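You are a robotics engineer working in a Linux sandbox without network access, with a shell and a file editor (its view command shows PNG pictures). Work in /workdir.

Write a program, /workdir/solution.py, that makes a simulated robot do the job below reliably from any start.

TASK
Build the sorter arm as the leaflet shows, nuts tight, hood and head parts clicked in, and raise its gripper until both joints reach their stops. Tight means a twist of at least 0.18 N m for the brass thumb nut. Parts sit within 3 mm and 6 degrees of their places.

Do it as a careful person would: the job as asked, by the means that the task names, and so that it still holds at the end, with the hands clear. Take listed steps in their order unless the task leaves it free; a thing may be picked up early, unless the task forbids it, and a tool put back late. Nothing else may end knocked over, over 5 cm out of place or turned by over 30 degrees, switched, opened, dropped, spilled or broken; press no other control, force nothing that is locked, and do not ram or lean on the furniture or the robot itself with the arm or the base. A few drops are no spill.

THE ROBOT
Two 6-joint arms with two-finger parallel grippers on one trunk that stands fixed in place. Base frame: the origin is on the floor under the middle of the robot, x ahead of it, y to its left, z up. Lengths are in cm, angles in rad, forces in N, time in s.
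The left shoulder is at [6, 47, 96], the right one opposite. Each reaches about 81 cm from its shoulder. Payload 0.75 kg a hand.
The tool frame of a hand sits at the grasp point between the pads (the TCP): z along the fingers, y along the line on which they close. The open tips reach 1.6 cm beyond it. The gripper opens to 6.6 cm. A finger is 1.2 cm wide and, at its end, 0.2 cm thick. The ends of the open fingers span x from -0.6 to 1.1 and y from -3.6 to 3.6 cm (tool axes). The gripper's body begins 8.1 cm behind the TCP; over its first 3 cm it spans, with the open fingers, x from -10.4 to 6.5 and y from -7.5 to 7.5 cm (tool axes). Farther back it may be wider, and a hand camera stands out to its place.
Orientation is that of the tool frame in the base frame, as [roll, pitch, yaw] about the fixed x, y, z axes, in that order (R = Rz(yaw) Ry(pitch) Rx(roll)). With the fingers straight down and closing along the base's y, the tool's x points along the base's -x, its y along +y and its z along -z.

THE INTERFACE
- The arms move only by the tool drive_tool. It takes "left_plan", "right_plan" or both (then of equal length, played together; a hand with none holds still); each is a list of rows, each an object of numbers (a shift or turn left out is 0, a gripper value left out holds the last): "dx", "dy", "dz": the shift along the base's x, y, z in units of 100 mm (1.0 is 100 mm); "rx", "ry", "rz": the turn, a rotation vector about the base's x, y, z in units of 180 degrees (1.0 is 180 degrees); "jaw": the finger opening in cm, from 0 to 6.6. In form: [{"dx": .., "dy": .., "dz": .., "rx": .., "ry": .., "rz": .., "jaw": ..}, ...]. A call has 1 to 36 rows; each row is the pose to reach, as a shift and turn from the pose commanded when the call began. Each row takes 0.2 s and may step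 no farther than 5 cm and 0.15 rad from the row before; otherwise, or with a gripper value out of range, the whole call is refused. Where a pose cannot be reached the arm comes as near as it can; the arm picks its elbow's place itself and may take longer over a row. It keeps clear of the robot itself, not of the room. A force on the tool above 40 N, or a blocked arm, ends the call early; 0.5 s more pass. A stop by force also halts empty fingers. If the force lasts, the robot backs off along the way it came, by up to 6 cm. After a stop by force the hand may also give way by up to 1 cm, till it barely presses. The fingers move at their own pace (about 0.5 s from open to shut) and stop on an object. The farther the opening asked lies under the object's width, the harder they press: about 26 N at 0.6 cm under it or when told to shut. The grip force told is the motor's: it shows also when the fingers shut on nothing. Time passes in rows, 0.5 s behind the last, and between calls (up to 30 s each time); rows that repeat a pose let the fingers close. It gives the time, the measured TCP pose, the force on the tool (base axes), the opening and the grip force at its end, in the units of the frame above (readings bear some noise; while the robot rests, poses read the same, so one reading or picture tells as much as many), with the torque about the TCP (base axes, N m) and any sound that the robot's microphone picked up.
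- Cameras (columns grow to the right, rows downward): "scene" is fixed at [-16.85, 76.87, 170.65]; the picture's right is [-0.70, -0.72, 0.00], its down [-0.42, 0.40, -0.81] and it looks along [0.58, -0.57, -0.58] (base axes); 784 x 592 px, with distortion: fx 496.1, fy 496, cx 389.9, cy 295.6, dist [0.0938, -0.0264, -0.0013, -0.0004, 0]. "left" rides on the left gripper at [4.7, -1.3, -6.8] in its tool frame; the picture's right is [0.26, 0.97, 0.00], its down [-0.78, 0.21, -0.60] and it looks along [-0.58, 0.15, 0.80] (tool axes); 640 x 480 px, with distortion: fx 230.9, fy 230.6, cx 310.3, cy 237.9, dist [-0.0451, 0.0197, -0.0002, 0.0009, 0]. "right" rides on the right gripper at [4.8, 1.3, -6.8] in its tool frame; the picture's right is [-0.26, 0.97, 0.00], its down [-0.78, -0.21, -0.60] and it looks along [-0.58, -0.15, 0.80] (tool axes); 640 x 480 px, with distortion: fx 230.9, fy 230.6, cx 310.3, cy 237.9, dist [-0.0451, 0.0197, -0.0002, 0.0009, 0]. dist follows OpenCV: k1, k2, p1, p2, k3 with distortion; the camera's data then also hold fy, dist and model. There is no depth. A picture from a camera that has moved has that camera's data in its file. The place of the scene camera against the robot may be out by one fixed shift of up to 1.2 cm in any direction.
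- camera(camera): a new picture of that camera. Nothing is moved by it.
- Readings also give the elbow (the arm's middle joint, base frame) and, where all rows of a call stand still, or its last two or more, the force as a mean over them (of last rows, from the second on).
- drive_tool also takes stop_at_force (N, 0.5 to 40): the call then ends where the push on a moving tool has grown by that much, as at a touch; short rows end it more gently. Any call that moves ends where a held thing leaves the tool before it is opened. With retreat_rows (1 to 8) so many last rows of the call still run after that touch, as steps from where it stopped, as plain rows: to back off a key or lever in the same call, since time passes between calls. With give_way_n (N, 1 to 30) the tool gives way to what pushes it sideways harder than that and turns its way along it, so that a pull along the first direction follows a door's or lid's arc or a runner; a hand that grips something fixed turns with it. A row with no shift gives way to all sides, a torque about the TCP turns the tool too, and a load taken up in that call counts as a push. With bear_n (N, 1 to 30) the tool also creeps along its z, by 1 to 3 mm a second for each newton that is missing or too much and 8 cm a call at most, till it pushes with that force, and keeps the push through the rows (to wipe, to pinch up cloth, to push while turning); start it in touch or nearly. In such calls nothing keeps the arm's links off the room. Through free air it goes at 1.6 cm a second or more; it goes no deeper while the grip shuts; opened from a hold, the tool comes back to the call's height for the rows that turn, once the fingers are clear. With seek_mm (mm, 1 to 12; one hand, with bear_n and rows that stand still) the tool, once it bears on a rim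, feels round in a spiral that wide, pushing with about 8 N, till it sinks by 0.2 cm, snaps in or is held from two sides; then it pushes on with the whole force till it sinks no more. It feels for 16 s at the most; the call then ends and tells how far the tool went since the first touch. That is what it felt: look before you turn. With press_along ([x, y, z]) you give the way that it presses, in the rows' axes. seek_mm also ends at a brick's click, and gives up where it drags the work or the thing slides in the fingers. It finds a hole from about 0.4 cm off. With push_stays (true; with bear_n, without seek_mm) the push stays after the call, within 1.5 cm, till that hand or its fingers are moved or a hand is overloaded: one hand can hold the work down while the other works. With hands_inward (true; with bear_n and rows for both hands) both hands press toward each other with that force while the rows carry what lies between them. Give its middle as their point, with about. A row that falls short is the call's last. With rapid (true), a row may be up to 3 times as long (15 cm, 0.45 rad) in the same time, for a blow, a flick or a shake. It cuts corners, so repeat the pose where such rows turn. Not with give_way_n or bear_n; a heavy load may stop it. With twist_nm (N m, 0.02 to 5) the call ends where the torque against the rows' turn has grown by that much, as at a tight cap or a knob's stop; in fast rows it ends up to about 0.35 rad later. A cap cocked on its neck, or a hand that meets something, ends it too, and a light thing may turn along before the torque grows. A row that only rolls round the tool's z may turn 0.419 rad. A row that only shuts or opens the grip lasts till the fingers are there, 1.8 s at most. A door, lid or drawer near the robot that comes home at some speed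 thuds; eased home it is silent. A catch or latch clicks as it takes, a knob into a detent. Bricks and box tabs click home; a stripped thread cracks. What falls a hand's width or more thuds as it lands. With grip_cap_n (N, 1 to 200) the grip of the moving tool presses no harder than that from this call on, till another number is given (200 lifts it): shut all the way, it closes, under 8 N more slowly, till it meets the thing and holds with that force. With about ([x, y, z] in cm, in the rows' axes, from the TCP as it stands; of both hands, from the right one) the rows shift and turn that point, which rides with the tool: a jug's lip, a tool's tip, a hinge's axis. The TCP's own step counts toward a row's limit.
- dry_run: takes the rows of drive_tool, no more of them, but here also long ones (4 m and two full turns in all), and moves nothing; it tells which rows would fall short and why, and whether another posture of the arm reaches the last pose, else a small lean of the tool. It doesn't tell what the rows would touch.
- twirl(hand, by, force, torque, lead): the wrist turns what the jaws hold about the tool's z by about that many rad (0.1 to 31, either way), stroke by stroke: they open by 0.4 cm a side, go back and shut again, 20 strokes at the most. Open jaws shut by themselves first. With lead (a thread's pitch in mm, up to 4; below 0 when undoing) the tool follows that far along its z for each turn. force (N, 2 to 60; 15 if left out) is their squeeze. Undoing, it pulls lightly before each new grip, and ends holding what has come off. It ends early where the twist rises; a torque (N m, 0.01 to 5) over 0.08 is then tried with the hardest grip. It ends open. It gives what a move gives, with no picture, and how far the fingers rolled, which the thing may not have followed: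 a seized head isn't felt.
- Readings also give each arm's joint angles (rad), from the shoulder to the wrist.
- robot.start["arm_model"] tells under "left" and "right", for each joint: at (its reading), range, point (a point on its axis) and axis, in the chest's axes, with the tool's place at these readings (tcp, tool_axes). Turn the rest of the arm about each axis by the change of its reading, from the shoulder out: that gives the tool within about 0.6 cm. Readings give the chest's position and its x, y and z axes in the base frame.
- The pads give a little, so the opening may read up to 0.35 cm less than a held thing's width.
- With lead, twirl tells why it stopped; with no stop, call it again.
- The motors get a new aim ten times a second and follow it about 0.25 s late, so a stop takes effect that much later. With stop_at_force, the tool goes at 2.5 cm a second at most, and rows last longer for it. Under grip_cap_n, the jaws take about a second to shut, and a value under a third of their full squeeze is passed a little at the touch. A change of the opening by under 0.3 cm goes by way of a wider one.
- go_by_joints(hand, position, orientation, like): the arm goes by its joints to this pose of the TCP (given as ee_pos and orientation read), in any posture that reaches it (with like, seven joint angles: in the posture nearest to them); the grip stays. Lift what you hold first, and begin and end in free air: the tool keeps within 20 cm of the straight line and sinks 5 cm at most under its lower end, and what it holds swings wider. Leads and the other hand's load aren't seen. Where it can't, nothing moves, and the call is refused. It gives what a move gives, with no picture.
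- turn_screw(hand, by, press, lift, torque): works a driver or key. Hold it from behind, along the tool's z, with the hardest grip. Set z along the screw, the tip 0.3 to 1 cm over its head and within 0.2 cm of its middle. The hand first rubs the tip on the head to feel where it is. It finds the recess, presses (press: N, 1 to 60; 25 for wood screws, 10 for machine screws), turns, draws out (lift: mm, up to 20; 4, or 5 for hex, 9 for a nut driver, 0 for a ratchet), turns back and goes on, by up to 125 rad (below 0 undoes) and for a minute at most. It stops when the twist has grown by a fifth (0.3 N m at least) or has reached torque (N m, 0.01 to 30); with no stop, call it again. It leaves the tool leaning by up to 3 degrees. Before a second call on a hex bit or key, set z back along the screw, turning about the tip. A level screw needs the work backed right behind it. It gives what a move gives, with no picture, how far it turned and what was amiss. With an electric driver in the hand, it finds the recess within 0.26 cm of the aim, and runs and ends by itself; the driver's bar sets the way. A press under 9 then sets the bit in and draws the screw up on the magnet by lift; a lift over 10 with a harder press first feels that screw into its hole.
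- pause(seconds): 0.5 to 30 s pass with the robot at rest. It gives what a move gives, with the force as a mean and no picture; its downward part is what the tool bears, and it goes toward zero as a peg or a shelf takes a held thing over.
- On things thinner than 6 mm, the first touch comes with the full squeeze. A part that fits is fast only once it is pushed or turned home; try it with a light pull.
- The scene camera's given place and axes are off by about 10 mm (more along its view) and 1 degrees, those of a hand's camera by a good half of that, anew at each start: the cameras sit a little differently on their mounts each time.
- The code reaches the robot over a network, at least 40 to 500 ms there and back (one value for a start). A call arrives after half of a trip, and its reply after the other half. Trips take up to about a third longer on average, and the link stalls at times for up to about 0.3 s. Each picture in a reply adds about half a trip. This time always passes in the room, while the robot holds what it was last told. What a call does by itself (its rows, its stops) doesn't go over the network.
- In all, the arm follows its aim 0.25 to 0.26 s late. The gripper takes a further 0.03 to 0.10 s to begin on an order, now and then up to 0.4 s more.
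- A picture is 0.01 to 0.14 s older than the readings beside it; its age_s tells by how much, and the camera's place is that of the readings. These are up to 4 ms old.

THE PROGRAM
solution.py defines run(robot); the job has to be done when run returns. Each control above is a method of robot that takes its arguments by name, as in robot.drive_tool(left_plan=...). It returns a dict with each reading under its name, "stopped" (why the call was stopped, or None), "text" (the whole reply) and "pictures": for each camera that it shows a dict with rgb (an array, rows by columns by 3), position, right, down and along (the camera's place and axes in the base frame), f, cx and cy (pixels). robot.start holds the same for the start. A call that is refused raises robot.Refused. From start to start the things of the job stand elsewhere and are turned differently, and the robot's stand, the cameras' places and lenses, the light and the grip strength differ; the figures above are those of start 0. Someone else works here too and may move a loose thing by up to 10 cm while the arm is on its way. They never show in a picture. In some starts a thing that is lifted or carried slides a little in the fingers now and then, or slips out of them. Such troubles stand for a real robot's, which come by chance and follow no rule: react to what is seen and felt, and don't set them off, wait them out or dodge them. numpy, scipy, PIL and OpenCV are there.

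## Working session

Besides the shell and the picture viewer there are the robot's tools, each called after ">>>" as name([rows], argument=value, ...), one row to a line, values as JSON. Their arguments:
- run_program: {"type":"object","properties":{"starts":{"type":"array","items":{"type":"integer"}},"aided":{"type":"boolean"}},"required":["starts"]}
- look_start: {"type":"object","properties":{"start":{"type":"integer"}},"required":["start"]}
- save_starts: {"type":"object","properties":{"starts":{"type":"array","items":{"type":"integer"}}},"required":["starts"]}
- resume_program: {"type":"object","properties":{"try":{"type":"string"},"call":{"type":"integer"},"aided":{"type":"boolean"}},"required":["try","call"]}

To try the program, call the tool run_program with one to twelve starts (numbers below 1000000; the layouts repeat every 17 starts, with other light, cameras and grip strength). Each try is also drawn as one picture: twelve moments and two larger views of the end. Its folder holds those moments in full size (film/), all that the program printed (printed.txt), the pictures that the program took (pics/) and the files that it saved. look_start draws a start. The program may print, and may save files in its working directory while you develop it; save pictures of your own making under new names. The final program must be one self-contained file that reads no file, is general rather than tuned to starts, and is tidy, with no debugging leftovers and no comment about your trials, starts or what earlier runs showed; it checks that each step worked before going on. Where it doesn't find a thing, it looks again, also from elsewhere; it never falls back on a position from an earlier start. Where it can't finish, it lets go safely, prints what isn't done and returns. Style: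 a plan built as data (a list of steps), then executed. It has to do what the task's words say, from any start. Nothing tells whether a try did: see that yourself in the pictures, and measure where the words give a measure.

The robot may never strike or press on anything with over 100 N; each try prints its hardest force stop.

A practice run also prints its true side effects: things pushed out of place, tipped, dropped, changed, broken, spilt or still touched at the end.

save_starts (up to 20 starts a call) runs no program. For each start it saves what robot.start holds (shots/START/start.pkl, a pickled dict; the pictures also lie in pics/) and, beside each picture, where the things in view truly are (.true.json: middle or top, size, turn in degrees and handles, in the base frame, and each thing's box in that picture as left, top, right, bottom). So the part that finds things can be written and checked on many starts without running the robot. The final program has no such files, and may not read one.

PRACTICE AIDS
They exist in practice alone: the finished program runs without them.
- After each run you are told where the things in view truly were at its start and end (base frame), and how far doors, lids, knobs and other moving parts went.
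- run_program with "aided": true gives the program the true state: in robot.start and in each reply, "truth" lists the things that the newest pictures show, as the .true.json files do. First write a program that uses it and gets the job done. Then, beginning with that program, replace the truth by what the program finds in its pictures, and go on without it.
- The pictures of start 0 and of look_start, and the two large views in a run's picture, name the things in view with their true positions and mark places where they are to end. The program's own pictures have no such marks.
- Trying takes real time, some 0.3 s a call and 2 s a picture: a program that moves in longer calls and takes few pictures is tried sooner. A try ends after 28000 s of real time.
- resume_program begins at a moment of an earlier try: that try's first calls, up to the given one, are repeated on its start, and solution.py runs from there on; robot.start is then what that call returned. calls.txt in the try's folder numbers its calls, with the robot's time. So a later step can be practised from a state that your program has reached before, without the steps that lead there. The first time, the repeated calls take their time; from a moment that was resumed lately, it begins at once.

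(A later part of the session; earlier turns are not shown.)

>>> run_program(starts=[400,401,402,403,404,405,406,407,408,409,410,411], aided=false)

```text
start 400: the program ran to its end; ended at 1452 s after 663 calls; force stops 0; side effects: none; picture: runs/034_start400/film.png
truly, at the start (base frame, cm): sorter arm base middle [41.5, 1.0, 81.4], turned -90.0 degrees; large servo middle [36.9, 39.9, 76.6], turned 76.0 degrees; servo strap middle [44.1, 39.5, 76.5], turned -90.0 degrees; large servo middle [34.6, 30.4, 76.6], turned -176.0 degrees; servo strap middle [49.1, 39.5, 76.5], turned -90.0 degrees; turret servo middle [36.5, -25.0, 78.4], turned -90.0 degrees; servo board middle [44.0, -24.0, 77.0], turned -37.0 degrees; battery pack middle [37.2, -33.1, 76.4], turned -15.0 degrees; brass thumb nut middle [27.5, -0.9, 75.7], turned -146.0 degrees; brass thumb nut middle [29.6, 36.4, 75.7], turned 99.0 degrees; board hood middle [47.3, -35.5, 76.9], turned -90.0 degrees; wrist servo middle [42.2, -52.1, 76.6], turned 132.0 degrees; wrist camera middle [48.1, -56.1, 77.2], turned 95.0 degrees; claw gripper middle [38.7, -42.6, 76.5], turned -90.0 degrees; upper arm middle [42.5, 5.2, 89.7], turned to -0.0 degrees (shut 0.0, open 30.0); forearm middle [42.5, -6.8, 87.8], turned to -0.0 degrees (shut 0.0, open 25.0)
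truly, at the end (base frame, cm): sorter arm base middle [41.5, 1.1, 81.4], turned -90.0 degrees; large servo middle [47.3, 9.8, 83.5], turned 90.0 degrees; servo strap middle [48.3, 9.8, 85.1], turned 90.0 degrees; large servo middle [37.8, 9.8, 83.5], turned -90.0 degrees; servo strap middle [36.7, 9.8, 85.1], turned 90.0 degrees; turret servo middle [41.5, 16.4, 80.1], turned -90.0 degrees; servo board middle [35.6, -1.2, 78.8], turned -90.0 degrees; battery pack middle [35.6, -10.7, 78.1], turned 90.0 degrees; brass thumb nut middle [48.2, 15.1, 86.1], turned -44.0 degrees; brass thumb nut middle [36.6, 15.0, 86.1], turned -175.0 degrees; board hood middle [35.5, -1.2, 78.6], turned -90.0 degrees; wrist servo middle [42.5, -6.3, 101.2], turned -90.0 degrees; wrist camera middle [42.5, -7.4, 103.9], turned -90.0 degrees; claw gripper middle [42.5, -11.2, 107.4], turned -89.0 degrees; grey servo tray middle [41.5, 35.5, 75.6], turned -90.0 degrees; cream head tray middle [41.5, -34.5, 75.6], turned -90.0 degrees
truly, parts that move: upper arm turns from 0 (shut) to 30 (open) degrees: -0 at the start, -0 to 30 on the way, 30 at the end; forearm turns from 0 (shut) to 25 (open) degrees: -0 at the start, -0 to 25 on the way, 25 at the end; controller power button slides from 0 (shut) to 2 (open) mm: -0 at the start, -0 to -0 on the way, -0 at the end
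large servo 1 in its cradle: the large servo is not where it was
The sorter arm is built and raised.

start 401: the program ran to its end; ended at 1427 s after 748 calls; force stops 0; side effects: none; picture: runs/034_start401/film.png
truly, at the start (base frame, cm): sorter arm base middle [46.5, 6.1, 81.4], turned -90.0 degrees; large servo middle [39.9, 46.4, 76.6], turned -88.0 degrees; servo strap middle [47.4, 44.4, 76.5], turned -88.0 degrees; large servo middle [38.4, 33.1, 76.6], turned 145.0 degrees; servo strap middle [52.4, 44.5, 76.5], turned -88.0 degrees; turret servo middle [49.7, -28.6, 78.4], turned 118.0 degrees; servo board middle [52.0, -21.3, 77.0], turned -90.0 degrees; battery pack middle [39.9, -28.5, 76.4], turned -90.0 degrees; brass thumb nut middle [46.8, 32.4, 76.1], turned -88.0 degrees; brass thumb nut middle [53.3, 30.8, 76.1], turned -134.0 degrees; board hood middle [43.2, -38.1, 76.9], turned 31.0 degrees; wrist servo middle [33.7, -37.0, 76.6], turned 4.0 degrees; wrist camera middle [33.3, -29.5, 77.2], turned -171.0 degrees; claw gripper middle [55.3, -49.0, 76.1], turned -29.0 degrees; upper arm middle [47.5, 10.2, 89.7], turned to -0.0 degrees (shut 0.0, open 30.0); forearm middle [47.5, -1.8, 87.8], turned to -0.0 degrees (shut 0.0, open 25.0)
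truly, at the end (base frame, cm): sorter arm base middle [46.5, 6.1, 81.4], turned -90.0 degrees; large servo middle [52.2, 14.8, 83.5], turned 90.0 degrees; servo strap middle [41.6, 14.8, 85.1], turned 90.0 degrees; large servo middle [42.7, 14.8, 83.5], turned -90.0 degrees; servo strap middle [53.3, 14.8, 85.1], turned 90.0 degrees; turret servo middle [46.4, 21.4, 80.1], turned -91.0 degrees; servo board middle [40.5, 3.9, 78.8], turned -90.0 degrees; battery pack middle [40.5, -5.7, 78.1], turned -90.0 degrees; brass thumb nut middle [53.2, 20.1, 86.1], turned -7.0 degrees; brass thumb nut middle [41.6, 20.0, 86.1], turned -49.0 degrees; board hood middle [40.5, 3.8, 78.6], turned -90.0 degrees; wrist servo middle [47.5, -1.3, 101.2], turned -89.0 degrees; wrist camera middle [47.5, -2.4, 103.9], turned -90.0 degrees; claw gripper middle [47.5, -6.2, 107.4], turned -89.0 degrees; grey servo tray middle [44.9, 40.3, 75.6], turned -88.0 degrees; upper arm middle [47.4, 12.8, 91.5], turned to 30.0 degrees (shut 0.0, open 30.0)
truly, parts that move: upper arm turns from 0 (shut) to 30 (open) degrees: -0 at the start, -0 to 30 on the way, 30 at the end; forearm turns from 0 (shut) to 25 (open) degrees: -0 at the start, -0 to 25 on the way, 25 at the end; controller power button slides from 0 (shut) to 2 (open) mm: -0 at the start, -0 to -0 on the way, -0 at the end
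The sorter arm is built and raised.

start 402: the program ran to its end; ended at 1632 s after 758 calls; force stops 0; side effects: none; picture: runs/034_start402/film.png
truly, at the start (base frame, cm): sorter arm base middle [51.5, 1.0, 81.4], turned -90.0 degrees; large servo middle [46.7, 41.7, 76.6], turned -90.0 degrees; servo strap middle [54.1, 39.5, 76.5], turned -90.0 degrees; large servo middle [45.9, 32.0, 76.6], turned 166.0 degrees; servo strap middle [59.1, 39.5, 76.5], turned -90.0 degrees; turret servo middle [47.5, -21.8, 78.4], turned -90.0 degrees; servo board middle [56.5, -24.0, 77.0], turned -91.0 degrees; battery pack middle [44.3, -31.0, 76.4], turned -91.0 degrees; brass thumb nut middle [53.1, 27.5, 76.1], turned -90.0 degrees; brass thumb nut middle [49.4, 53.8, 75.7], turned 68.0 degrees; board hood middle [49.7, -55.6, 76.5], turned -102.0 degrees; wrist servo middle [55.3, -34.0, 77.0], turned 104.0 degrees; wrist camera middle [56.9, -51.0, 77.2], turned 104.0 degrees; claw gripper middle [48.0, -40.1, 76.5], turned -91.0 degrees; upper arm middle [52.5, 5.2, 89.7], turned to -0.0 degrees (shut 0.0, open 30.0); forearm middle [52.5, -6.8, 87.8], turned to -0.0 degrees (shut 0.0, open 25.0)
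truly, at the end (base frame, cm): sorter arm base middle [51.6, 1.0, 81.4], turned -90.0 degrees; large servo middle [57.5, 9.7, 83.5], turned 90.0 degrees; servo strap middle [57.1, 8.6, 85.1], turned -89.0 degrees; large servo middle [47.8, 9.8, 83.5], turned -90.0 degrees; servo strap middle [46.8, 9.8, 85.1], turned -90.0 degrees; turret servo middle [51.6, 16.4, 80.1], turned -90.0 degrees; servo board middle [56.5, -24.0, 77.0], turned -91.0 degrees; battery pack middle [45.6, -10.6, 78.1], turned -90.0 degrees; brass thumb nut middle [53.1, 27.5, 76.1], turned -90.0 degrees; brass thumb nut middle [49.4, 53.8, 75.7], turned 68.0 degrees; board hood middle [49.7, -55.6, 76.5], turned -102.0 degrees; wrist servo middle [55.3, -34.0, 77.0], turned 104.0 degrees; wrist camera middle [56.9, -51.0, 77.2], turned 104.0 degrees; claw gripper middle [48.0, -40.1, 76.5], turned -91.0 degrees; cream head tray middle [50.9, -32.1, 75.6], turned -91.0 degrees; grey servo tray middle [51.5, 35.5, 75.6], turned -90.0 degrees
truly, parts that move: upper arm turns from 0 (shut) to 30 (open) degrees: -0 at the start, -0 to -0 on the way, -0 at the end; forearm turns from 0 (shut) to 25 (open) degrees: -0 at the start, -0 to -0 on the way, -0 at the end; controller power button slides from 0 (shut) to 2 (open) mm: -0 at the start, -0 to -0 on the way, -0 at the end
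turret servo in its pocket: the fingers did not close on the turret servo
turret servo in its pocket: the turret servo is not where it was
turret servo in its pocket: the fingers did not close on the turret servo
turret servo in its pocket: the left arm does not reach
battery in its bay: the battery is not where it was
large servo 2 in its cradle: the large servo does not go into its place
large servo 2 in its cradle: the large servo does not sit in its place
strap 1 on its posts: the fingers did not close on the strap
strap 1 on its posts: the fingers did not close on the strap
strap 1 on its posts: the strap does not sit in its place
strap 1 on its posts: the strap lies tilted
strap 1 on its posts: the strap lies tilted
strap 1 on its posts: the fingers did not close on the strap
strap 1 on its posts: the fingers did not close on the strap
strap 1 on its posts: the fingers did not close on the strap
strap 1 on its posts: the fingers did not close on the strap
strap 1 on its posts: the fingers did not close on the strap
strap 1 on its posts: the base is not where it was
strap 2 on its posts: the fingers do not get round the strap
strap 2 on its posts: the strap does not sit in its place
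strap 2 on its posts: the fingers did not close on the strap
strap 2 on its posts: the fingers did not close on the strap
strap 2 on its posts: the fingers did not close on the strap
strap 2 on its posts: the fingers did not close on the strap
strap 2 on its posts: the fingers did not close on the strap
strap 2 on its posts: the fingers did not close on the strap
strap 2 on its posts: the fingers did not close on the strap
strap 2 on its posts: the fingers did not close on the strap
strap 2 on its posts: the fingers did not close on the strap
strap 2 on its posts: the fingers did not close on the strap
Not done: strap 2 on its posts, thumb nut 1 on its stud, thumb nut 1 tight, thumb nut 2 on its stud, thumb nut 2 tight, servo board on its pins, hood in its place, hood clicked in, wrist servo in its place, wrist servo clicked in, wrist camera in its place, wrist camera clicked in, claw in its place, claw clicked in, arm raised to its stops

start 403: the program ran to its end; ended at 1300 s after 651 calls; force stops 0; side effects: none; picture: runs/034_start403/film.png
truly, at the start (base frame, cm): sorter arm base middle [41.5, -4.0, 81.4], turned -90.0 degrees; large servo middle [37.6, 39.0, 76.6], turned -57.0 degrees; servo strap middle [44.1, 34.5, 76.5], turned -90.0 degrees; large servo middle [35.9, 25.5, 76.6], turned 90.0 degrees; servo strap middle [49.1, 34.5, 76.5], turned -90.0 degrees; turret servo middle [41.8, -25.1, 78.0], turned 88.0 degrees; servo board middle [30.5, -46.8, 76.8], turned -136.0 degrees; battery pack middle [33.8, -36.4, 76.4], turned -120.0 degrees; brass thumb nut middle [28.7, 34.4, 75.7], turned -74.0 degrees; brass thumb nut middle [48.8, 19.8, 76.1], turned -12.0 degrees; board hood middle [46.8, -42.0, 76.9],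 turned -178.0 degrees; wrist servo middle [40.1, -57.8, 76.6], turned 95.0 degrees; wrist camera middle [43.2, -47.7, 77.6], turned -74.0 degrees; claw gripper middle [37.8, -47.5, 76.5], turned -90.0 degrees; upper arm middle [42.5, 0.2, 89.7], turned to -0.0 degrees (shut 0.0, open 30.0); forearm middle [42.5, -11.8, 87.8], turned to -0.0 degrees (shut 0.0, open 25.0)
truly, at the end (base frame, cm): sorter arm base middle [41.3, -3.8, 81.4], turned -89.0 degrees; large servo middle [46.9, 5.0, 83.5], turned 91.0 degrees; servo strap middle [48.0, 4.9, 85.1], turned 91.0 degrees; large servo middle [37.4, 4.8, 83.5], turned -89.0 degrees; servo strap middle [36.4, 4.8, 85.1], turned 91.0 degrees; turret servo middle [41.1, 11.4, 80.1], turned -89.0 degrees; servo board middle [35.3, -6.1, 78.8], turned -90.0 degrees; battery pack middle [35.4, -15.7, 78.1], turned -89.0 degrees; brass thumb nut middle [36.3, 10.1, 86.1], turned 22.0 degrees; brass thumb nut middle [47.9, 10.2, 86.1], turned 111.0 degrees; board hood middle [35.3, -6.2, 78.6], turned 90.0 degrees; wrist servo middle [42.3, -11.2, 101.2], turned -89.0 degrees; wrist camera middle [42.4, -12.4, 103.9], turned -88.0 degrees; claw gripper middle [42.4, -16.1, 107.4], turned -89.0 degrees; cream head tray middle [40.7, -39.5, 75.6], turned -90.0 degrees; grey servo tray middle [41.5, 30.5, 75.6], turned -90.0 degrees
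truly, parts that move: upper arm turns from 0 (shut) to 30 (open) degrees: -0 at the start, -0 to 30 on the way, 30 at the end; forearm turns from 0 (shut) to 25 (open) degrees: -0 at the start, -0 to 25 on the way, 25 at the end; controller power button slides from 0 (shut) to 2 (open) mm: -0 at the start, -0 to -0 on the way, -0 at the end
The sorter arm is built and raised.

start 404: the program ran to its end; ended at 1280 s after 644 calls; force stops 0; side effects: none; picture: runs/034_start404/film.png
truly, at the start (base frame, cm): sorter arm base middle [41.5, 11.1, 81.4], turned -90.0 degrees; large servo middle [34.6, 51.1, 76.6], turned 70.0 degrees; servo strap middle [43.7, 49.8, 76.5], turned -95.0 degrees; large servo middle [34.8, 41.5, 76.6], turned 85.0 degrees; servo strap middle [48.7, 49.4, 76.5], turned -95.0 degrees; turret servo middle [37.0, -14.2, 78.4], turned -161.0 degrees; servo board middle [43.4, -13.7, 77.0], turned -121.0 degrees; battery pack middle [34.2, -23.5, 76.4], turned -89.0 degrees; brass thumb nut middle [28.7, 14.5, 75.7], turned 164.0 degrees; brass thumb nut middle [37.5, 34.6, 76.2], turned 46.0 degrees; board hood middle [46.6, -25.3, 76.9], turned -89.0 degrees; wrist servo middle [45.3, -42.9, 76.6], turned 130.0 degrees; wrist camera middle [47.9, -35.5, 77.6], turned -177.0 degrees; claw gripper middle [39.0, -34.9, 76.5], turned -13.0 degrees; upper arm middle [42.5, 15.2, 89.7], turned to -0.0 degrees (shut 0.0, open 30.0); forearm middle [42.5, 3.2, 87.8], turned to -0.0 degrees (shut 0.0, open 25.0)
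truly, at the end (base frame, cm): sorter arm base middle [41.4, 11.1, 81.4], turned -90.0 degrees; large servo middle [37.6, 19.8, 83.5], turned -90.0 degrees; servo strap middle [48.2, 20.0, 85.1], turned -90.0 degrees; large servo middle [47.1, 19.9, 83.5], turned 91.0 degrees; servo strap middle [36.6, 19.8, 85.1], turned -90.0 degrees; turret servo middle [41.3, 26.4, 80.1], turned -90.0 degrees; servo board middle [35.4, 8.8, 78.8], turned -90.0 degrees; battery pack middle [35.4, -0.7, 78.1], turned -90.0 degrees; brass thumb nut middle [36.5, 25.0, 86.1], turned -171.0 degrees; brass thumb nut middle [48.1, 25.1, 86.1], turned 146.0 degrees; board hood middle [35.4, 8.8, 78.6], turned -90.0 degrees; wrist servo middle [42.4, 3.7, 101.2], turned -89.0 degrees; wrist camera middle [42.5, 2.6, 103.9], turned -90.0 degrees; claw gripper middle [42.5, -1.2, 107.4], turned -89.0 degrees; upper arm middle [42.4, 17.8, 91.5], turned to 30.0 degrees (shut 0.0, open 30.0); grey servo tray middle [40.9, 46.0, 75.6], turned -95.0 degrees
truly, parts that move: upper arm turns from 0 (shut) to 30 (open) degrees: -0 at the start, -0 to 30 on the way, 30 at the end; forearm turns from 0 (shut) to 25 (open) degrees: -0 at the start, -0 to 25 on the way, 25 at the end; controller power button slides from 0 (shut) to 2 (open) mm: -0 at the start, -0 to -0 on the way, -0 at the end
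The sorter arm is built and raised.

start 405: the program ran to its end; ended at 1256 s after 624 calls; force stops 0; side effects: none; picture: runs/034_start405/film.png
truly, at the start (base frame, cm): sorter arm base middle [41.5, 11.0, 81.4], turned -90.0 degrees; large servo middle [39.0, 47.9, 76.6], turned 91.0 degrees; servo strap middle [44.2, 50.4, 76.5], turned -90.0 degrees; large servo middle [37.3, 37.1, 76.6], turned -89.0 degrees; servo strap middle [49.2, 50.4, 76.5], turned -90.0 degrees; turret servo middle [45.2, -34.4, 78.4], turned -177.0 degrees; servo board middle [34.4, -13.5, 76.5], turned 1.0 degrees; battery pack middle [44.4, -43.7, 76.0], turned 172.0 degrees; brass thumb nut middle [43.3, 35.2, 76.1], turned 127.0 degrees; brass thumb nut middle [33.7, 46.4, 76.1], turned 6.0 degrees; board hood middle [47.3, -25.5, 76.9], turned -90.0 degrees; wrist servo middle [28.9, -20.4, 76.6], turned 103.0 degrees; wrist camera middle [29.8, -32.3, 77.2], turned 3.0 degrees; claw gripper middle [31.8, -26.5, 76.5], turned 166.0 degrees; forearm middle [42.5, 3.2, 87.8], turned to -0.0 degrees (shut 0.0, open 25.0); upper arm middle [42.5, 15.2, 89.7], turned to -0.0 degrees (shut 0.0, open 30.0)
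truly, at the end (base frame, cm): sorter arm base middle [41.3, 11.1, 81.4], turned -89.0 degrees; large servo middle [37.4, 19.8, 83.5], turned -89.0 degrees; servo strap middle [48.0, 20.0, 85.1], turned -89.0 degrees; large servo middle [47.0, 20.0, 83.5], turned 91.0 degrees; servo strap middle [36.3, 19.9, 85.1], turned -89.0 degrees; turret servo middle [41.0, 26.4, 80.1], turned -90.0 degrees; servo board middle [35.3, 8.8, 78.8], turned -89.0 degrees; battery pack middle [35.4, -0.7, 78.1], turned -89.0 degrees; brass thumb nut middle [47.9, 25.2, 86.1], turned -146.0 degrees; brass thumb nut middle [36.3, 25.0, 86.1], turned 75.0 degrees; board hood middle [35.3, 8.8, 78.6], turned -89.0 degrees; wrist servo middle [42.4, 3.8, 101.2], turned -88.0 degrees; wrist camera middle [42.4, 2.6, 103.9], turned -89.0 degrees; claw gripper middle [42.4, -1.2, 107.4], turned -89.0 degrees; upper arm middle [42.2, 17.8, 91.5], turned to 30.0 degrees (shut 0.0, open 30.0); grey servo tray middle [41.7, 46.3, 75.6], turned -90.0 degrees
truly, parts that move: forearm turns from 0 (shut) to 25 (open) degrees: -0 at the start, -0 to 25 on the way, 25 at the end; upper arm turns from 0 (shut) to 30 (open) degrees: -0 at the start, -0 to 30 on the way, 30 at the end; controller power button slides from 0 (shut) to 2 (open) mm: -0 at the start, -0 to -0 on the way, -0 at the end
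The sorter arm is built and raised.

start 406: the program did not end by itself; ended at 299 s after 124 calls; force stops 0; side effects: arm pack on the floor; picture: runs/034_start406/film.png
truly, at the start (base frame, cm): sorter arm base middle [35.4, 5.2, 81.4], turned 83.0 degrees; large servo middle [32.0, 41.6, 76.6], turned -112.0 degrees; servo strap middle [38.3, 43.6, 76.5], turned -89.0 degrees; large servo middle [28.5, 29.9, 76.6], turned 83.0 degrees; servo strap middle [43.3, 43.7, 76.5], turned -89.0 degrees; turret servo middle [35.4, -20.6, 78.4], turned -146.0 degrees; servo board middle [43.7, -20.3, 77.0], turned -52.0 degrees; battery pack middle [28.6, -47.9, 76.0], turned -33.0 degrees; brass thumb nut middle [33.7, 53.7, 75.9], turned -99.0 degrees; brass thumb nut middle [44.4, 29.7, 76.1], turned 41.0 degrees; board hood middle [42.3, -30.5, 76.9], turned -90.0 degrees; wrist servo middle [29.1, -23.2, 77.0], turned 134.0 degrees; wrist camera middle [35.9, -27.7, 77.6], turned -21.0 degrees; claw gripper middle [42.0, -45.0, 76.1], turned 14.0 degrees; forearm middle [35.4, 13.1, 87.8], turned to -0.0 degrees (shut 0.0, open 25.0); upper arm middle [33.9, 1.2, 89.7], turned to -0.0 degrees (shut 0.0, open 30.0)
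truly, at the end (base frame, cm): sorter arm base middle [35.4, 5.2, 81.4], turned 83.0 degrees; large servo middle [32.0, 41.6, 76.6], turned -112.0 degrees; servo strap middle [38.3, 43.6, 76.5], turned -89.0 degrees; large servo middle [28.5, 29.9, 76.6], turned 83.0 degrees; servo strap middle [43.3, 43.7, 76.5], turned -89.0 degrees; turret servo middle [33.6, -9.9, 80.1], turned 83.0 degrees; servo board middle [43.7, -20.3, 77.0], turned -52.0 degrees; brass thumb nut middle [33.7, 53.7, 75.9], turned -99.0 degrees; brass thumb nut middle [44.4, 29.7, 76.1], turned 41.0 degrees; board hood middle [42.3, -30.5, 76.9], turned -90.0 degrees; wrist servo middle [29.1, -23.2, 77.0], turned 134.0 degrees; wrist camera middle [35.9, -27.7, 77.6], turned -21.0 degrees; claw gripper middle [42.0, -45.0, 76.1], turned 14.0 degrees; upper arm middle [33.9, 1.2, 89.7], turned to -0.0 degrees (shut 0.0, open 30.0); cream head tray middle [36.5, -29.5, 75.6], turned -90.0 degrees; cross screwdriver middle [51.5, -15.0, 76.5], turned -82.0 degrees
truly, parts that move: forearm turns from 0 (shut) to 25 (open) degrees: -0 at the start, -0 to -0 on the way, -0 at the end; upper arm turns from 0 (shut) to 30 (open) degrees: -0 at the start, -0 to -0 on the way, -0 at the end
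battery in its bay: stopped in row 14 (left hand): the held thing left the tool; the commanded pose is now the measured one
battery in its bay: the battery slipped out of the fingers

start 407: the program ran to its end; ended at 1303 s after 621 calls; force stops 0; side effects: none; picture: runs/034_start407/film.png
truly, at the start (base frame, cm): sorter arm base middle [36.5, 6.1, 81.4], turned -90.0 degrees; large servo middle [39.4, 32.8, 76.6], turned -12.0 degrees; servo strap middle [39.1, 44.5, 76.5], turned -90.0 degrees; large servo middle [30.9, 35.5, 76.6], turned 90.0 degrees; servo strap middle [44.1, 44.5, 76.5], turned -90.0 degrees; turret servo middle [31.6, -18.6, 78.4], turned -113.0 degrees; servo board middle [43.8, -18.6, 76.9], turned 0.0 degrees; battery pack middle [29.9, -28.5, 76.4], turned -90.0 degrees; brass thumb nut middle [30.0, 56.2, 75.7], turned 150.0 degrees; brass thumb nut middle [23.5, 44.2, 75.7], turned 134.0 degrees; board hood middle [38.4, -31.7, 76.9], turned 52.0 degrees; wrist servo middle [24.8, -15.9, 76.6], turned -25.0 degrees; wrist camera middle [39.5, -50.4, 77.2], turned 111.0 degrees; claw gripper middle [29.7, -42.4, 76.5], turned -108.0 degrees; forearm middle [37.5, -1.8, 87.8], turned to -0.0 degrees (shut 0.0, open 25.0); upper arm middle [37.5, 10.2, 89.7], turned to -0.0 degrees (shut 0.0, open 30.0)
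truly, at the end (base frame, cm): sorter arm base middle [36.3, 6.2, 81.4], turned -89.0 degrees; large servo middle [32.4, 14.9, 83.5], turned -89.0 degrees; servo strap middle [43.1, 15.0, 85.1], turned 90.0 degrees; large servo middle [42.0, 15.0, 83.5], turned 91.0 degrees; servo strap middle [31.5, 14.8, 85.1], turned 91.0 degrees; turret servo middle [36.2, 21.5, 80.1], turned -90.0 degrees; servo board middle [30.3, 3.9, 78.8], turned -89.0 degrees; battery pack middle [30.4, -5.7, 78.1], turned -89.0 degrees; brass thumb nut middle [43.0, 20.2, 86.1], turned -152.0 degrees; brass thumb nut middle [31.4, 20.1, 86.1], turned -156.0 degrees; board hood middle [30.3, 3.9, 78.6], turned -90.0 degrees; wrist servo middle [37.4, -1.2, 101.2], turned -90.0 degrees; wrist camera middle [37.4, -2.4, 103.9], turned -90.0 degrees; claw gripper middle [37.4, -6.1, 107.4], turned -90.0 degrees; grey servo tray middle [36.5, 40.5, 75.6], turned -90.0 degrees; upper arm middle [37.2, 12.9, 91.5], turned to 30.0 degrees (shut 0.0, open 30.0)
truly, parts that move: forearm turns from 0 (shut) to 25 (open) degrees: -0 at the start, -0 to 25 on the way, 25 at the end; upper arm turns from 0 (shut) to 30 (open) degrees: -0 at the start, -0 to 30 on the way, 30 at the end; controller power button slides from 0 (shut) to 2 (open) mm: -0 at the start, -0 to -0 on the way, -0 at the end
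The sorter arm is built and raised.

start 408: the program did not end by itself; ended at 141 s after 59 calls; force stops 0; side effects: arm slew is still touched; picture: runs/034_start408/film.png
truly, at the start (base frame, cm): sorter arm base middle [51.5, 11.0, 81.4], turned -90.0 degrees; large servo middle [45.1, 55.1, 76.6], turned 104.0 degrees; servo strap middle [54.1, 49.5, 76.5], turned -90.0 degrees; large servo middle [45.8, 37.2, 76.6], turned 84.0 degrees; servo strap middle [59.1, 49.5, 76.5], turned -90.0 degrees; turret servo middle [46.5, -15.0, 78.4], turned -90.0 degrees; servo board middle [58.9, -39.1, 76.5], turned 91.0 degrees; battery pack middle [47.6, -21.9, 76.4], turned 89.0 degrees; brass thumb nut middle [59.2, 61.9, 75.7], turned -137.0 degrees; brass thumb nut middle [54.2, 36.1, 76.1], turned -117.0 degrees; board hood middle [57.3, -25.5, 76.9], turned -90.0 degrees; wrist servo middle [43.1, -42.4, 76.6], turned -125.0 degrees; wrist camera middle [53.3, -33.0, 77.6], turned -11.0 degrees; claw gripper middle [44.5, -34.0, 76.5], turned -95.0 degrees; upper arm middle [52.5, 15.2, 89.7], turned to -0.0 degrees (shut 0.0, open 30.0); forearm middle [52.5, 3.2, 87.8], turned to -0.0 degrees (shut 0.0, open 25.0)
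truly, at the end (base frame, cm): sorter arm base middle [51.5, 11.0, 81.4], turned -90.0 degrees; large servo middle [45.1, 55.1, 76.6], turned 104.0 degrees; servo strap middle [54.1, 49.5, 76.5], turned -90.0 degrees; large servo middle [45.8, 37.2, 76.6], turned 84.0 degrees; servo strap middle [59.1, 49.5, 76.5], turned -90.0 degrees; turret servo middle [45.7, -0.7, 84.0], turned 0.0 degrees; servo board middle [58.9, -39.1, 76.5], turned 91.0 degrees; battery pack middle [47.6, -21.9, 76.4], turned 89.0 degrees; brass thumb nut middle [59.2, 61.9, 75.7], turned -137.0 degrees; brass thumb nut middle [54.2, 36.1, 76.1], turned -117.0 degrees; board hood middle [57.3, -25.5, 76.9], turned -90.0 degrees; wrist servo middle [43.1, -42.4, 76.6], turned -125.0 degrees; wrist camera middle [53.3, -33.0, 77.6], turned -11.0 degrees; claw gripper middle [44.5, -34.0, 76.5], turned -95.0 degrees; forearm middle [52.5, 3.2, 87.8], turned to -0.0 degrees (shut 0.0, open 25.0); upper arm middle [52.5, 15.2, 89.7], turned to -0.0 degrees (shut 0.0, open 30.0)
truly, parts that move: upper arm turns from 0 (shut) to 30 (open) degrees: -0 at the start, -0 to -0 on the way, -0 at the end; forearm turns from 0 (shut) to 25 (open) degrees: -0 at the start, -0 to -0 on the way, -0 at the end

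start 409: the program ran to its end; ended at 1535 s after 751 calls; force stops 0; side effects: none; picture: runs/034_start409/film.png
truly, at the start (base frame, cm): sorter arm base middle [51.5, 6.1, 81.4], turned -90.0 degrees; large servo middle [47.1, 48.6, 76.6], turned -32.0 degrees; servo strap middle [53.7, 44.5, 76.5], turned -90.0 degrees; large servo middle [45.5, 35.5, 76.6], turned 90.0 degrees; servo strap middle [58.7, 44.5, 76.5], turned -90.0 degrees; turret servo middle [46.5, -20.0, 78.4], turned -90.0 degrees; servo board middle [57.0, -21.3, 77.0], turned -90.0 degrees; battery pack middle [48.4, -28.1, 76.4], turned 53.0 degrees; brass thumb nut middle [58.3, 34.2, 76.1], turned 162.0 degrees; brass thumb nut middle [54.4, 54.6, 75.9], turned 22.0 degrees; board hood middle [57.3, -30.5, 76.9], turned -90.0 degrees; wrist servo middle [38.9, -31.7, 76.6], turned 146.0 degrees; wrist camera middle [48.9, -46.4, 77.2], turned -101.0 degrees; claw gripper middle [48.7, -37.6, 76.5], turned -90.0 degrees; forearm middle [52.5, -1.8, 87.8], turned to -0.0 degrees (shut 0.0, open 25.0); upper arm middle [52.5, 10.2, 89.7], turned to -0.0 degrees (shut 0.0, open 30.0)
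truly, at the end (base frame, cm): sorter arm base middle [51.3, 6.2, 81.4], turned -89.0 degrees; large servo middle [56.9, 15.0, 83.5], turned 91.0 degrees; servo strap middle [58.0, 15.0, 85.1], turned -89.0 degrees; large servo middle [47.4, 14.8, 83.5], turned -89.0 degrees; servo strap middle [46.4, 14.9, 85.1], turned -89.0 degrees; turret servo middle [51.1, 21.4, 80.1], turned -89.0 degrees; servo board middle [45.3, 3.9, 78.8], turned -89.0 degrees; battery pack middle [45.5, -5.7, 78.1], turned 91.0 degrees; brass thumb nut middle [57.9, 20.2, 86.1], turned 155.0 degrees; brass thumb nut middle [46.3, 20.0, 86.1], turned 0.0 degrees; board hood middle [45.3, 3.8, 78.6], turned -89.0 degrees; wrist servo middle [52.4, -1.2, 101.2], turned -89.0 degrees; wrist camera middle [52.4, -2.4, 103.9], turned -88.0 degrees; claw gripper middle [52.4, -6.1, 107.4], turned -89.0 degrees; grey servo tray middle [51.1, 40.5, 75.6], turned -90.0 degrees; upper arm middle [52.2, 12.9, 91.5], turned to 30.0 degrees (shut 0.0, open 30.0)
truly, parts that move: forearm turns from 0 (shut) to 25 (open) degrees: -0 at the start, -0 to 25 on the way, 25 at the end; upper arm turns from 0 (shut) to 30 (open) degrees: -0 at the start, -0 to 30 on the way, 30 at the end; controller power button slides from 0 (shut) to 2 (open) mm: -0 at the start, -0 to -0 on the way, -0 at the end
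turret servo in its pocket: the left arm does not reach
thumb nut 1 on its stud: the thumb nut lies tilted
wrist camera in its place: the wrist camera does not go into its place
The sorter arm is built and raised.

start 410: the program did not end by itself; ended at 1334 s after 609 calls; force stops 0; side effects: none; picture: runs/034_start410/film.png
truly, at the start (base frame, cm): sorter arm base middle [43.3, -3.5, 81.4], turned -90.0 degrees; large servo middle [43.3, 35.5, 76.6], turned 2.0 degrees; servo strap middle [49.1, 34.5, 76.5], turned -90.0 degrees; large servo middle [40.9, 25.5, 76.6], turned 90.0 degrees; servo strap middle [54.1, 34.5, 76.5], turned -90.0 degrees; turret servo middle [51.7, -60.4, 78.0], turned -117.0 degrees; servo board middle [52.0, -31.3, 77.0], turned -90.0 degrees; battery pack middle [44.7, -34.4, 76.4], turned 123.0 degrees; brass thumb nut middle [33.4, 31.8, 75.7], turned 96.0 degrees; brass thumb nut middle [34.6, 40.5, 75.7], turned 136.0 degrees; board hood middle [52.3, -40.5, 76.9], turned -90.0 degrees; wrist servo middle [41.7, -56.8, 76.6], turned -42.0 degrees; wrist camera middle [55.0, -48.8, 77.6], turned 149.0 degrees; claw gripper middle [48.5, -48.5, 76.5], turned -178.0 degrees; forearm middle [44.3, -11.3, 87.8], turned to -0.0 degrees (shut 0.0, open 25.0); upper arm middle [44.3, 0.7, 89.7], turned to -0.0 degrees (shut 0.0, open 30.0)
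truly, at the end (base frame, cm): sorter arm base middle [43.3, -3.4, 81.4], turned -90.0 degrees; large servo middle [49.1, 5.3, 83.5], turned 90.0 degrees; servo strap middle [38.5, 5.3, 85.1], turned 90.0 degrees; large servo middle [39.5, 5.3, 83.5], turned -90.0 degrees; servo strap middle [50.2, 5.2, 85.1], turned -90.0 degrees; turret servo middle [43.3, 11.9, 80.1], turned -91.0 degrees; servo board middle [37.4, -5.6, 78.8], turned -90.0 degrees; battery pack middle [37.4, -15.2, 78.1], turned -90.0 degrees; brass thumb nut middle [38.5, 10.5, 86.1], turned -171.0 degrees; brass thumb nut middle [50.1, 10.5, 86.1], turned -143.0 degrees; board hood middle [37.3, -5.7, 78.8], turned -90.0 degrees; wrist servo middle [41.7, -56.8, 76.6], turned -42.0 degrees; wrist camera middle [55.0, -48.8, 77.6], turned 149.0 degrees; claw gripper middle [48.5, -48.5, 76.5], turned -178.0 degrees; cream head tray middle [46.5, -39.5, 75.6], turned -90.0 degrees; grey servo tray middle [46.5, 30.5, 75.6], turned -90.0 degrees
truly, parts that move: forearm turns from 0 (shut) to 25 (open) degrees: -0 at the start, -0 to -0 on the way, -0 at the end; upper arm turns from 0 (shut) to 30 (open) degrees: -0 at the start, -0 to -0 on the way, -0 at the end; controller power button slides from 0 (shut) to 2 (open) mm: -0 at the start, -0 to -0 on the way, -0 at the end
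hood in its place: the hood does not sit in its place
hood in its place: the hood lies where no hand can take it

start 411: the program ran to its end; ended at 1229 s after 677 calls; force stops 0; side effects: none; picture: runs/034_start411/film.png
truly, at the start (base frame, cm): sorter arm base middle [46.5, 6.0, 81.4], turned -90.0 degrees; large servo middle [41.2, 48.1, 76.6], turned -92.0 degrees; servo strap middle [48.5, 45.7, 76.5], turned -92.0 degrees; large servo middle [40.4, 39.7, 76.6], turned -81.0 degrees; servo strap middle [53.5, 45.6, 76.5], turned -92.0 degrees; turret servo middle [41.5, -20.0, 78.4], turned -90.0 degrees; servo board middle [49.1, -20.3, 76.9], turned -70.0 degrees; battery pack middle [39.9, -28.5, 76.4], turned -90.0 degrees; brass thumb nut middle [32.2, 24.6, 75.7], turned -44.0 degrees; brass thumb nut middle [54.1, 31.8, 76.1], turned -86.0 degrees; board hood middle [49.0, -35.9, 76.9], turned 173.0 degrees; wrist servo middle [33.6, 11.6, 76.6], turned 148.0 degrees; wrist camera middle [38.4, -36.3, 77.6], turned 29.0 degrees; claw gripper middle [47.6, -47.5, 76.1], turned 170.0 degrees; upper arm middle [47.5, 10.2, 89.7], turned to -0.0 degrees (shut 0.0, open 30.0); forearm middle [47.5, -1.8, 87.8], turned to -0.0 degrees (shut 0.0, open 25.0)
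truly, at the end (base frame, cm): sorter arm base middle [46.0, 6.2, 81.4], turned -88.0 degrees; large servo middle [51.6, 15.1, 83.5], turned 92.0 degrees; servo strap middle [52.6, 15.1, 85.1], turned -88.0 degrees; large servo middle [42.1, 14.8, 83.5], turned -88.0 degrees; servo strap middle [41.0, 14.7, 85.1], turned -89.0 degrees; turret servo middle [45.6, 21.5, 80.1], turned -88.0 degrees; servo board middle [40.1, 3.9, 78.8], turned -88.0 degrees; battery pack middle [40.4, -5.7, 78.1], turned -89.0 degrees; brass thumb nut middle [40.8, 20.0, 86.1], turned 85.0 degrees; brass thumb nut middle [52.4, 20.3, 86.1], turned 5.0 degrees; board hood middle [40.1, 3.8, 78.6], turned -89.0 degrees; wrist servo middle [47.2, -1.2, 101.2], turned -88.0 degrees; wrist camera middle [47.3, -2.3, 103.9], turned -87.0 degrees; claw gripper middle [47.4, -6.1, 107.4], turned -88.0 degrees; grey servo tray middle [45.8, 41.8, 75.6], turned -92.0 degrees; upper arm middle [46.8, 12.9, 91.5], turned to 30.0 degrees (shut 0.0, open 30.0)
truly, parts that move: upper arm turns from 0 (shut) to 30 (open) degrees: -0 at the start, -0 to 30 on the way, 30 at the end; forearm turns from 0 (shut) to 25 (open) degrees: -0 at the start, -0 to 25 on the way, 25 at the end; controller power button slides from 0 (shut) to 2 (open) mm: -0 at the start, -0 to -0 on the way, -0 at the end
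servo board on its pins: the servo board lies tilted
The sorter arm is built and raised.
```

```bash
cd /workdir/runs; for s in 406 408 410; do echo == $s; ls 034_start$s; tail -25 034_start$s/printed.txt; tail -4 034_start$s/calls.txt | cut -c1-250; done
```

```text
== 406
calls.txt
film
film.png
pics
printed.txt
solution.py
battery in its bay: stopped in row 14 (left hand): the held thing left the tool; the commanded pose is now the measured one
battery in its bay: the battery slipped out of the fingers
121 293.5 s drive_tool
122 293.8 s camera
123 298.2 s drive_tool
124 298.5 s camera
== 408
calls.txt
film
film.png
pics
printed.txt
solution.py
56 135.3 s camera
57 137.9 s drive_tool
58 140.2 s drive_tool
59 140.5 s camera
== 410
calls.txt
film
film.png
pics
printed.txt
solution.py
hood in its place: the hood does not sit in its place
hood in its place: the hood lies where no hand can take it
606 1321.0 s camera
607 1324.9 s drive_tool
608 1325.2 s camera
609 1334.0 s drive_tool
```

```bash
free -m; nproc; cat /sys/fs/cgroup/memory.max /sys/fs/cgroup/memory.events /sys/fs/cgroup/memory.peak 2>&1; dmesg 2>&1 | tail -5; df -h /workdir /tmp; du -sh /workdir/runs; ps aux | head -20; cd /workdir/runs; for s in 400 401 402 403 404 405 406 407 408 409 410 411; do stat -c '%y %n' 034_start$s/calls.txt; ls -t 034_start$s/pics | head -1 | xargs -I{} stat -c '   %y %n' 034_start$s/pics/{}; done
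```

```text
               total        used        free      shared  buff/cache   available
Mem:            3984         313        3737          13         116        3671
Swap:              0           0           0
2
cat: /sys/fs/cgroup/memory.max: No such file or directory
cat: /sys/fs/cgroup/memory.events: No such file or directory
cat: /sys/fs/cgroup/memory.peak: No such file or directory
bash: line 151: dmesg: command not found
Filesystem      Size  Used Avail Use% Mounted on
/dev/vda        252G  4.9G   77G   6% /
/dev/vda        252G  4.9G   77G   6% /
3.4G	/workdir/runs
USER       PID %CPU %MEM    VSZ   RSS TTY      STAT START   TIME COMMAND
root         1  0.6  0.3  66784 14388 ?        S<Ll 12:08   2:14 /process_api --firecracker-init --addr 0.0.0.0:2024 --max-ws-buffer-size 32768 --block-local-connections --log-vsock-port 5002 --control-vsock-port 5001 --listen-vsock-port 2024 --tcp-readiness-only --auth-required
root         2  0.0  0.0      0     0 ?        S    12:08   0:00 [kthreadd]
root         3  0.0  0.0      0     0 ?        S    12:08   0:00 [pool_workqueue_release]
root         4  0.0  0.0      0     0 ?        I<   12:08   0:00 [kworker/R-rcu_gp]
root         5  0.0  0.0      0     0 ?        I<   12:08   0:00 [kworker/R-sync_wq]
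root         6  0.0  0.0      0     0 ?        I<   12:08   0:00 [kworker/R-kvfree_rcu_reclaim]
root         7  0.0  0.0      0     0 ?        I<   12:08   0:00 [kworker/R-slub_flushwq]
root         8  0.0  0.0      0     0 ?        I<   12:08   0:00 [kworker/R-netns]
root        10  0.0  0.0      0     0 ?        I<   12:08   0:00 [kworker/0:0H-kblockd]
root        13  0.0  0.0      0     0 ?        I<   12:08   0:00 [kworker/R-mm_percpu_wq]
root        14  0.0  0.0      0     0 ?        S    12:08   0:00 [ksoftirqd/0]
root        15  0.0  0.0      0     0 ?        I    12:08   0:04 [rcu_preempt]
root        16  0.0  0.0      0     0 ?        S    12:08   0:00 [rcu_exp_par_gp_kthread_worker/0]
root        17  0.0  0.0      0     0 ?        S    12:08   0:00 [rcu_exp_gp_kthread_worker]
root        18  0.0  0.0      0     0 ?        S    12:08   0:00 [migration/0]
root        19  0.0  0.0      0     0 ?        I<   12:08   0:00 [kworker/R-vmap_drain]
root        20  0.0  0.0      0     0 ?        I<   12:08   0:00 [kworker/R-vmap_drain_helpers]
root        21  0.0  0.0      0     0 ?        S    12:08   0:00 [cpuhp/0]
root        22  0.0  0.0      0     0 ?        S    12:08   0:00 [cpuhp/1]
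1970-01-01 00:00:00.000000000 +0000 034_start400/calls.txt
   1970-01-01 00:00:00.000000000 +0000 034_start400/pics/000_left.json
1970-01-01 00:00:00.000000000 +0000 034_start401/calls.txt
   1970-01-01 00:00:00.000000000 +0000 034_start401/pics/000_left.json
1970-01-01 00:00:00.000000000 +0000 034_start402/calls.txt
   1970-01-01 00:00:00.000000000 +0000 034_start402/pics/000_left.json
1970-01-01 00:00:00.000000000 +0000 034_start403/calls.txt
   1970-01-01 00:00:00.000000000 +0000 034_start403/pics/000_left.json
1970-01-01 00:00:00.000000000 +0000 034_start404/calls.txt
   1970-01-01 00:00:00.000000000 +0000 034_start404/pics/000_left.json
1970-01-01 00:00:00.000000000 +0000 034_start405/calls.txt
   1970-01-01 00:00:00.000000000 +0000 034_start405/pics/000_left.json
1970-01-01 00:00:00.000000000 +0000 034_start406/calls.txt
   1970-01-01 00:00:00.000000000 +0000 034_start406/pics/000_left.json
1970-01-01 00:00:00.000000000 +0000 034_start407/calls.txt
   1970-01-01 00:00:00.000000000 +0000 034_start407/pics/000_left.json
1970-01-01 00:00:00.000000000 +0000 034_start408/calls.txt
   1970-01-01 00:00:00.000000000 +0000 034_start408/pics/000_left.json
1970-01-01 00:00:00.000000000 +0000 034_start409/calls.txt
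   1970-01-01 00:00:00.000000000 +0000 034_start409/pics/000_left.json
1970-01-01 00:00:00.000000000 +0000 034_start410/calls.txt
   1970-01-01 00:00:00.000000000 +0000 034_start410/pics/000_left.json
1970-01-01 00:00:00.000000000 +0000 034_start411/calls.txt
   1970-01-01 00:00:00.000000000 +0000 034_start411/pics/000_left.json
```

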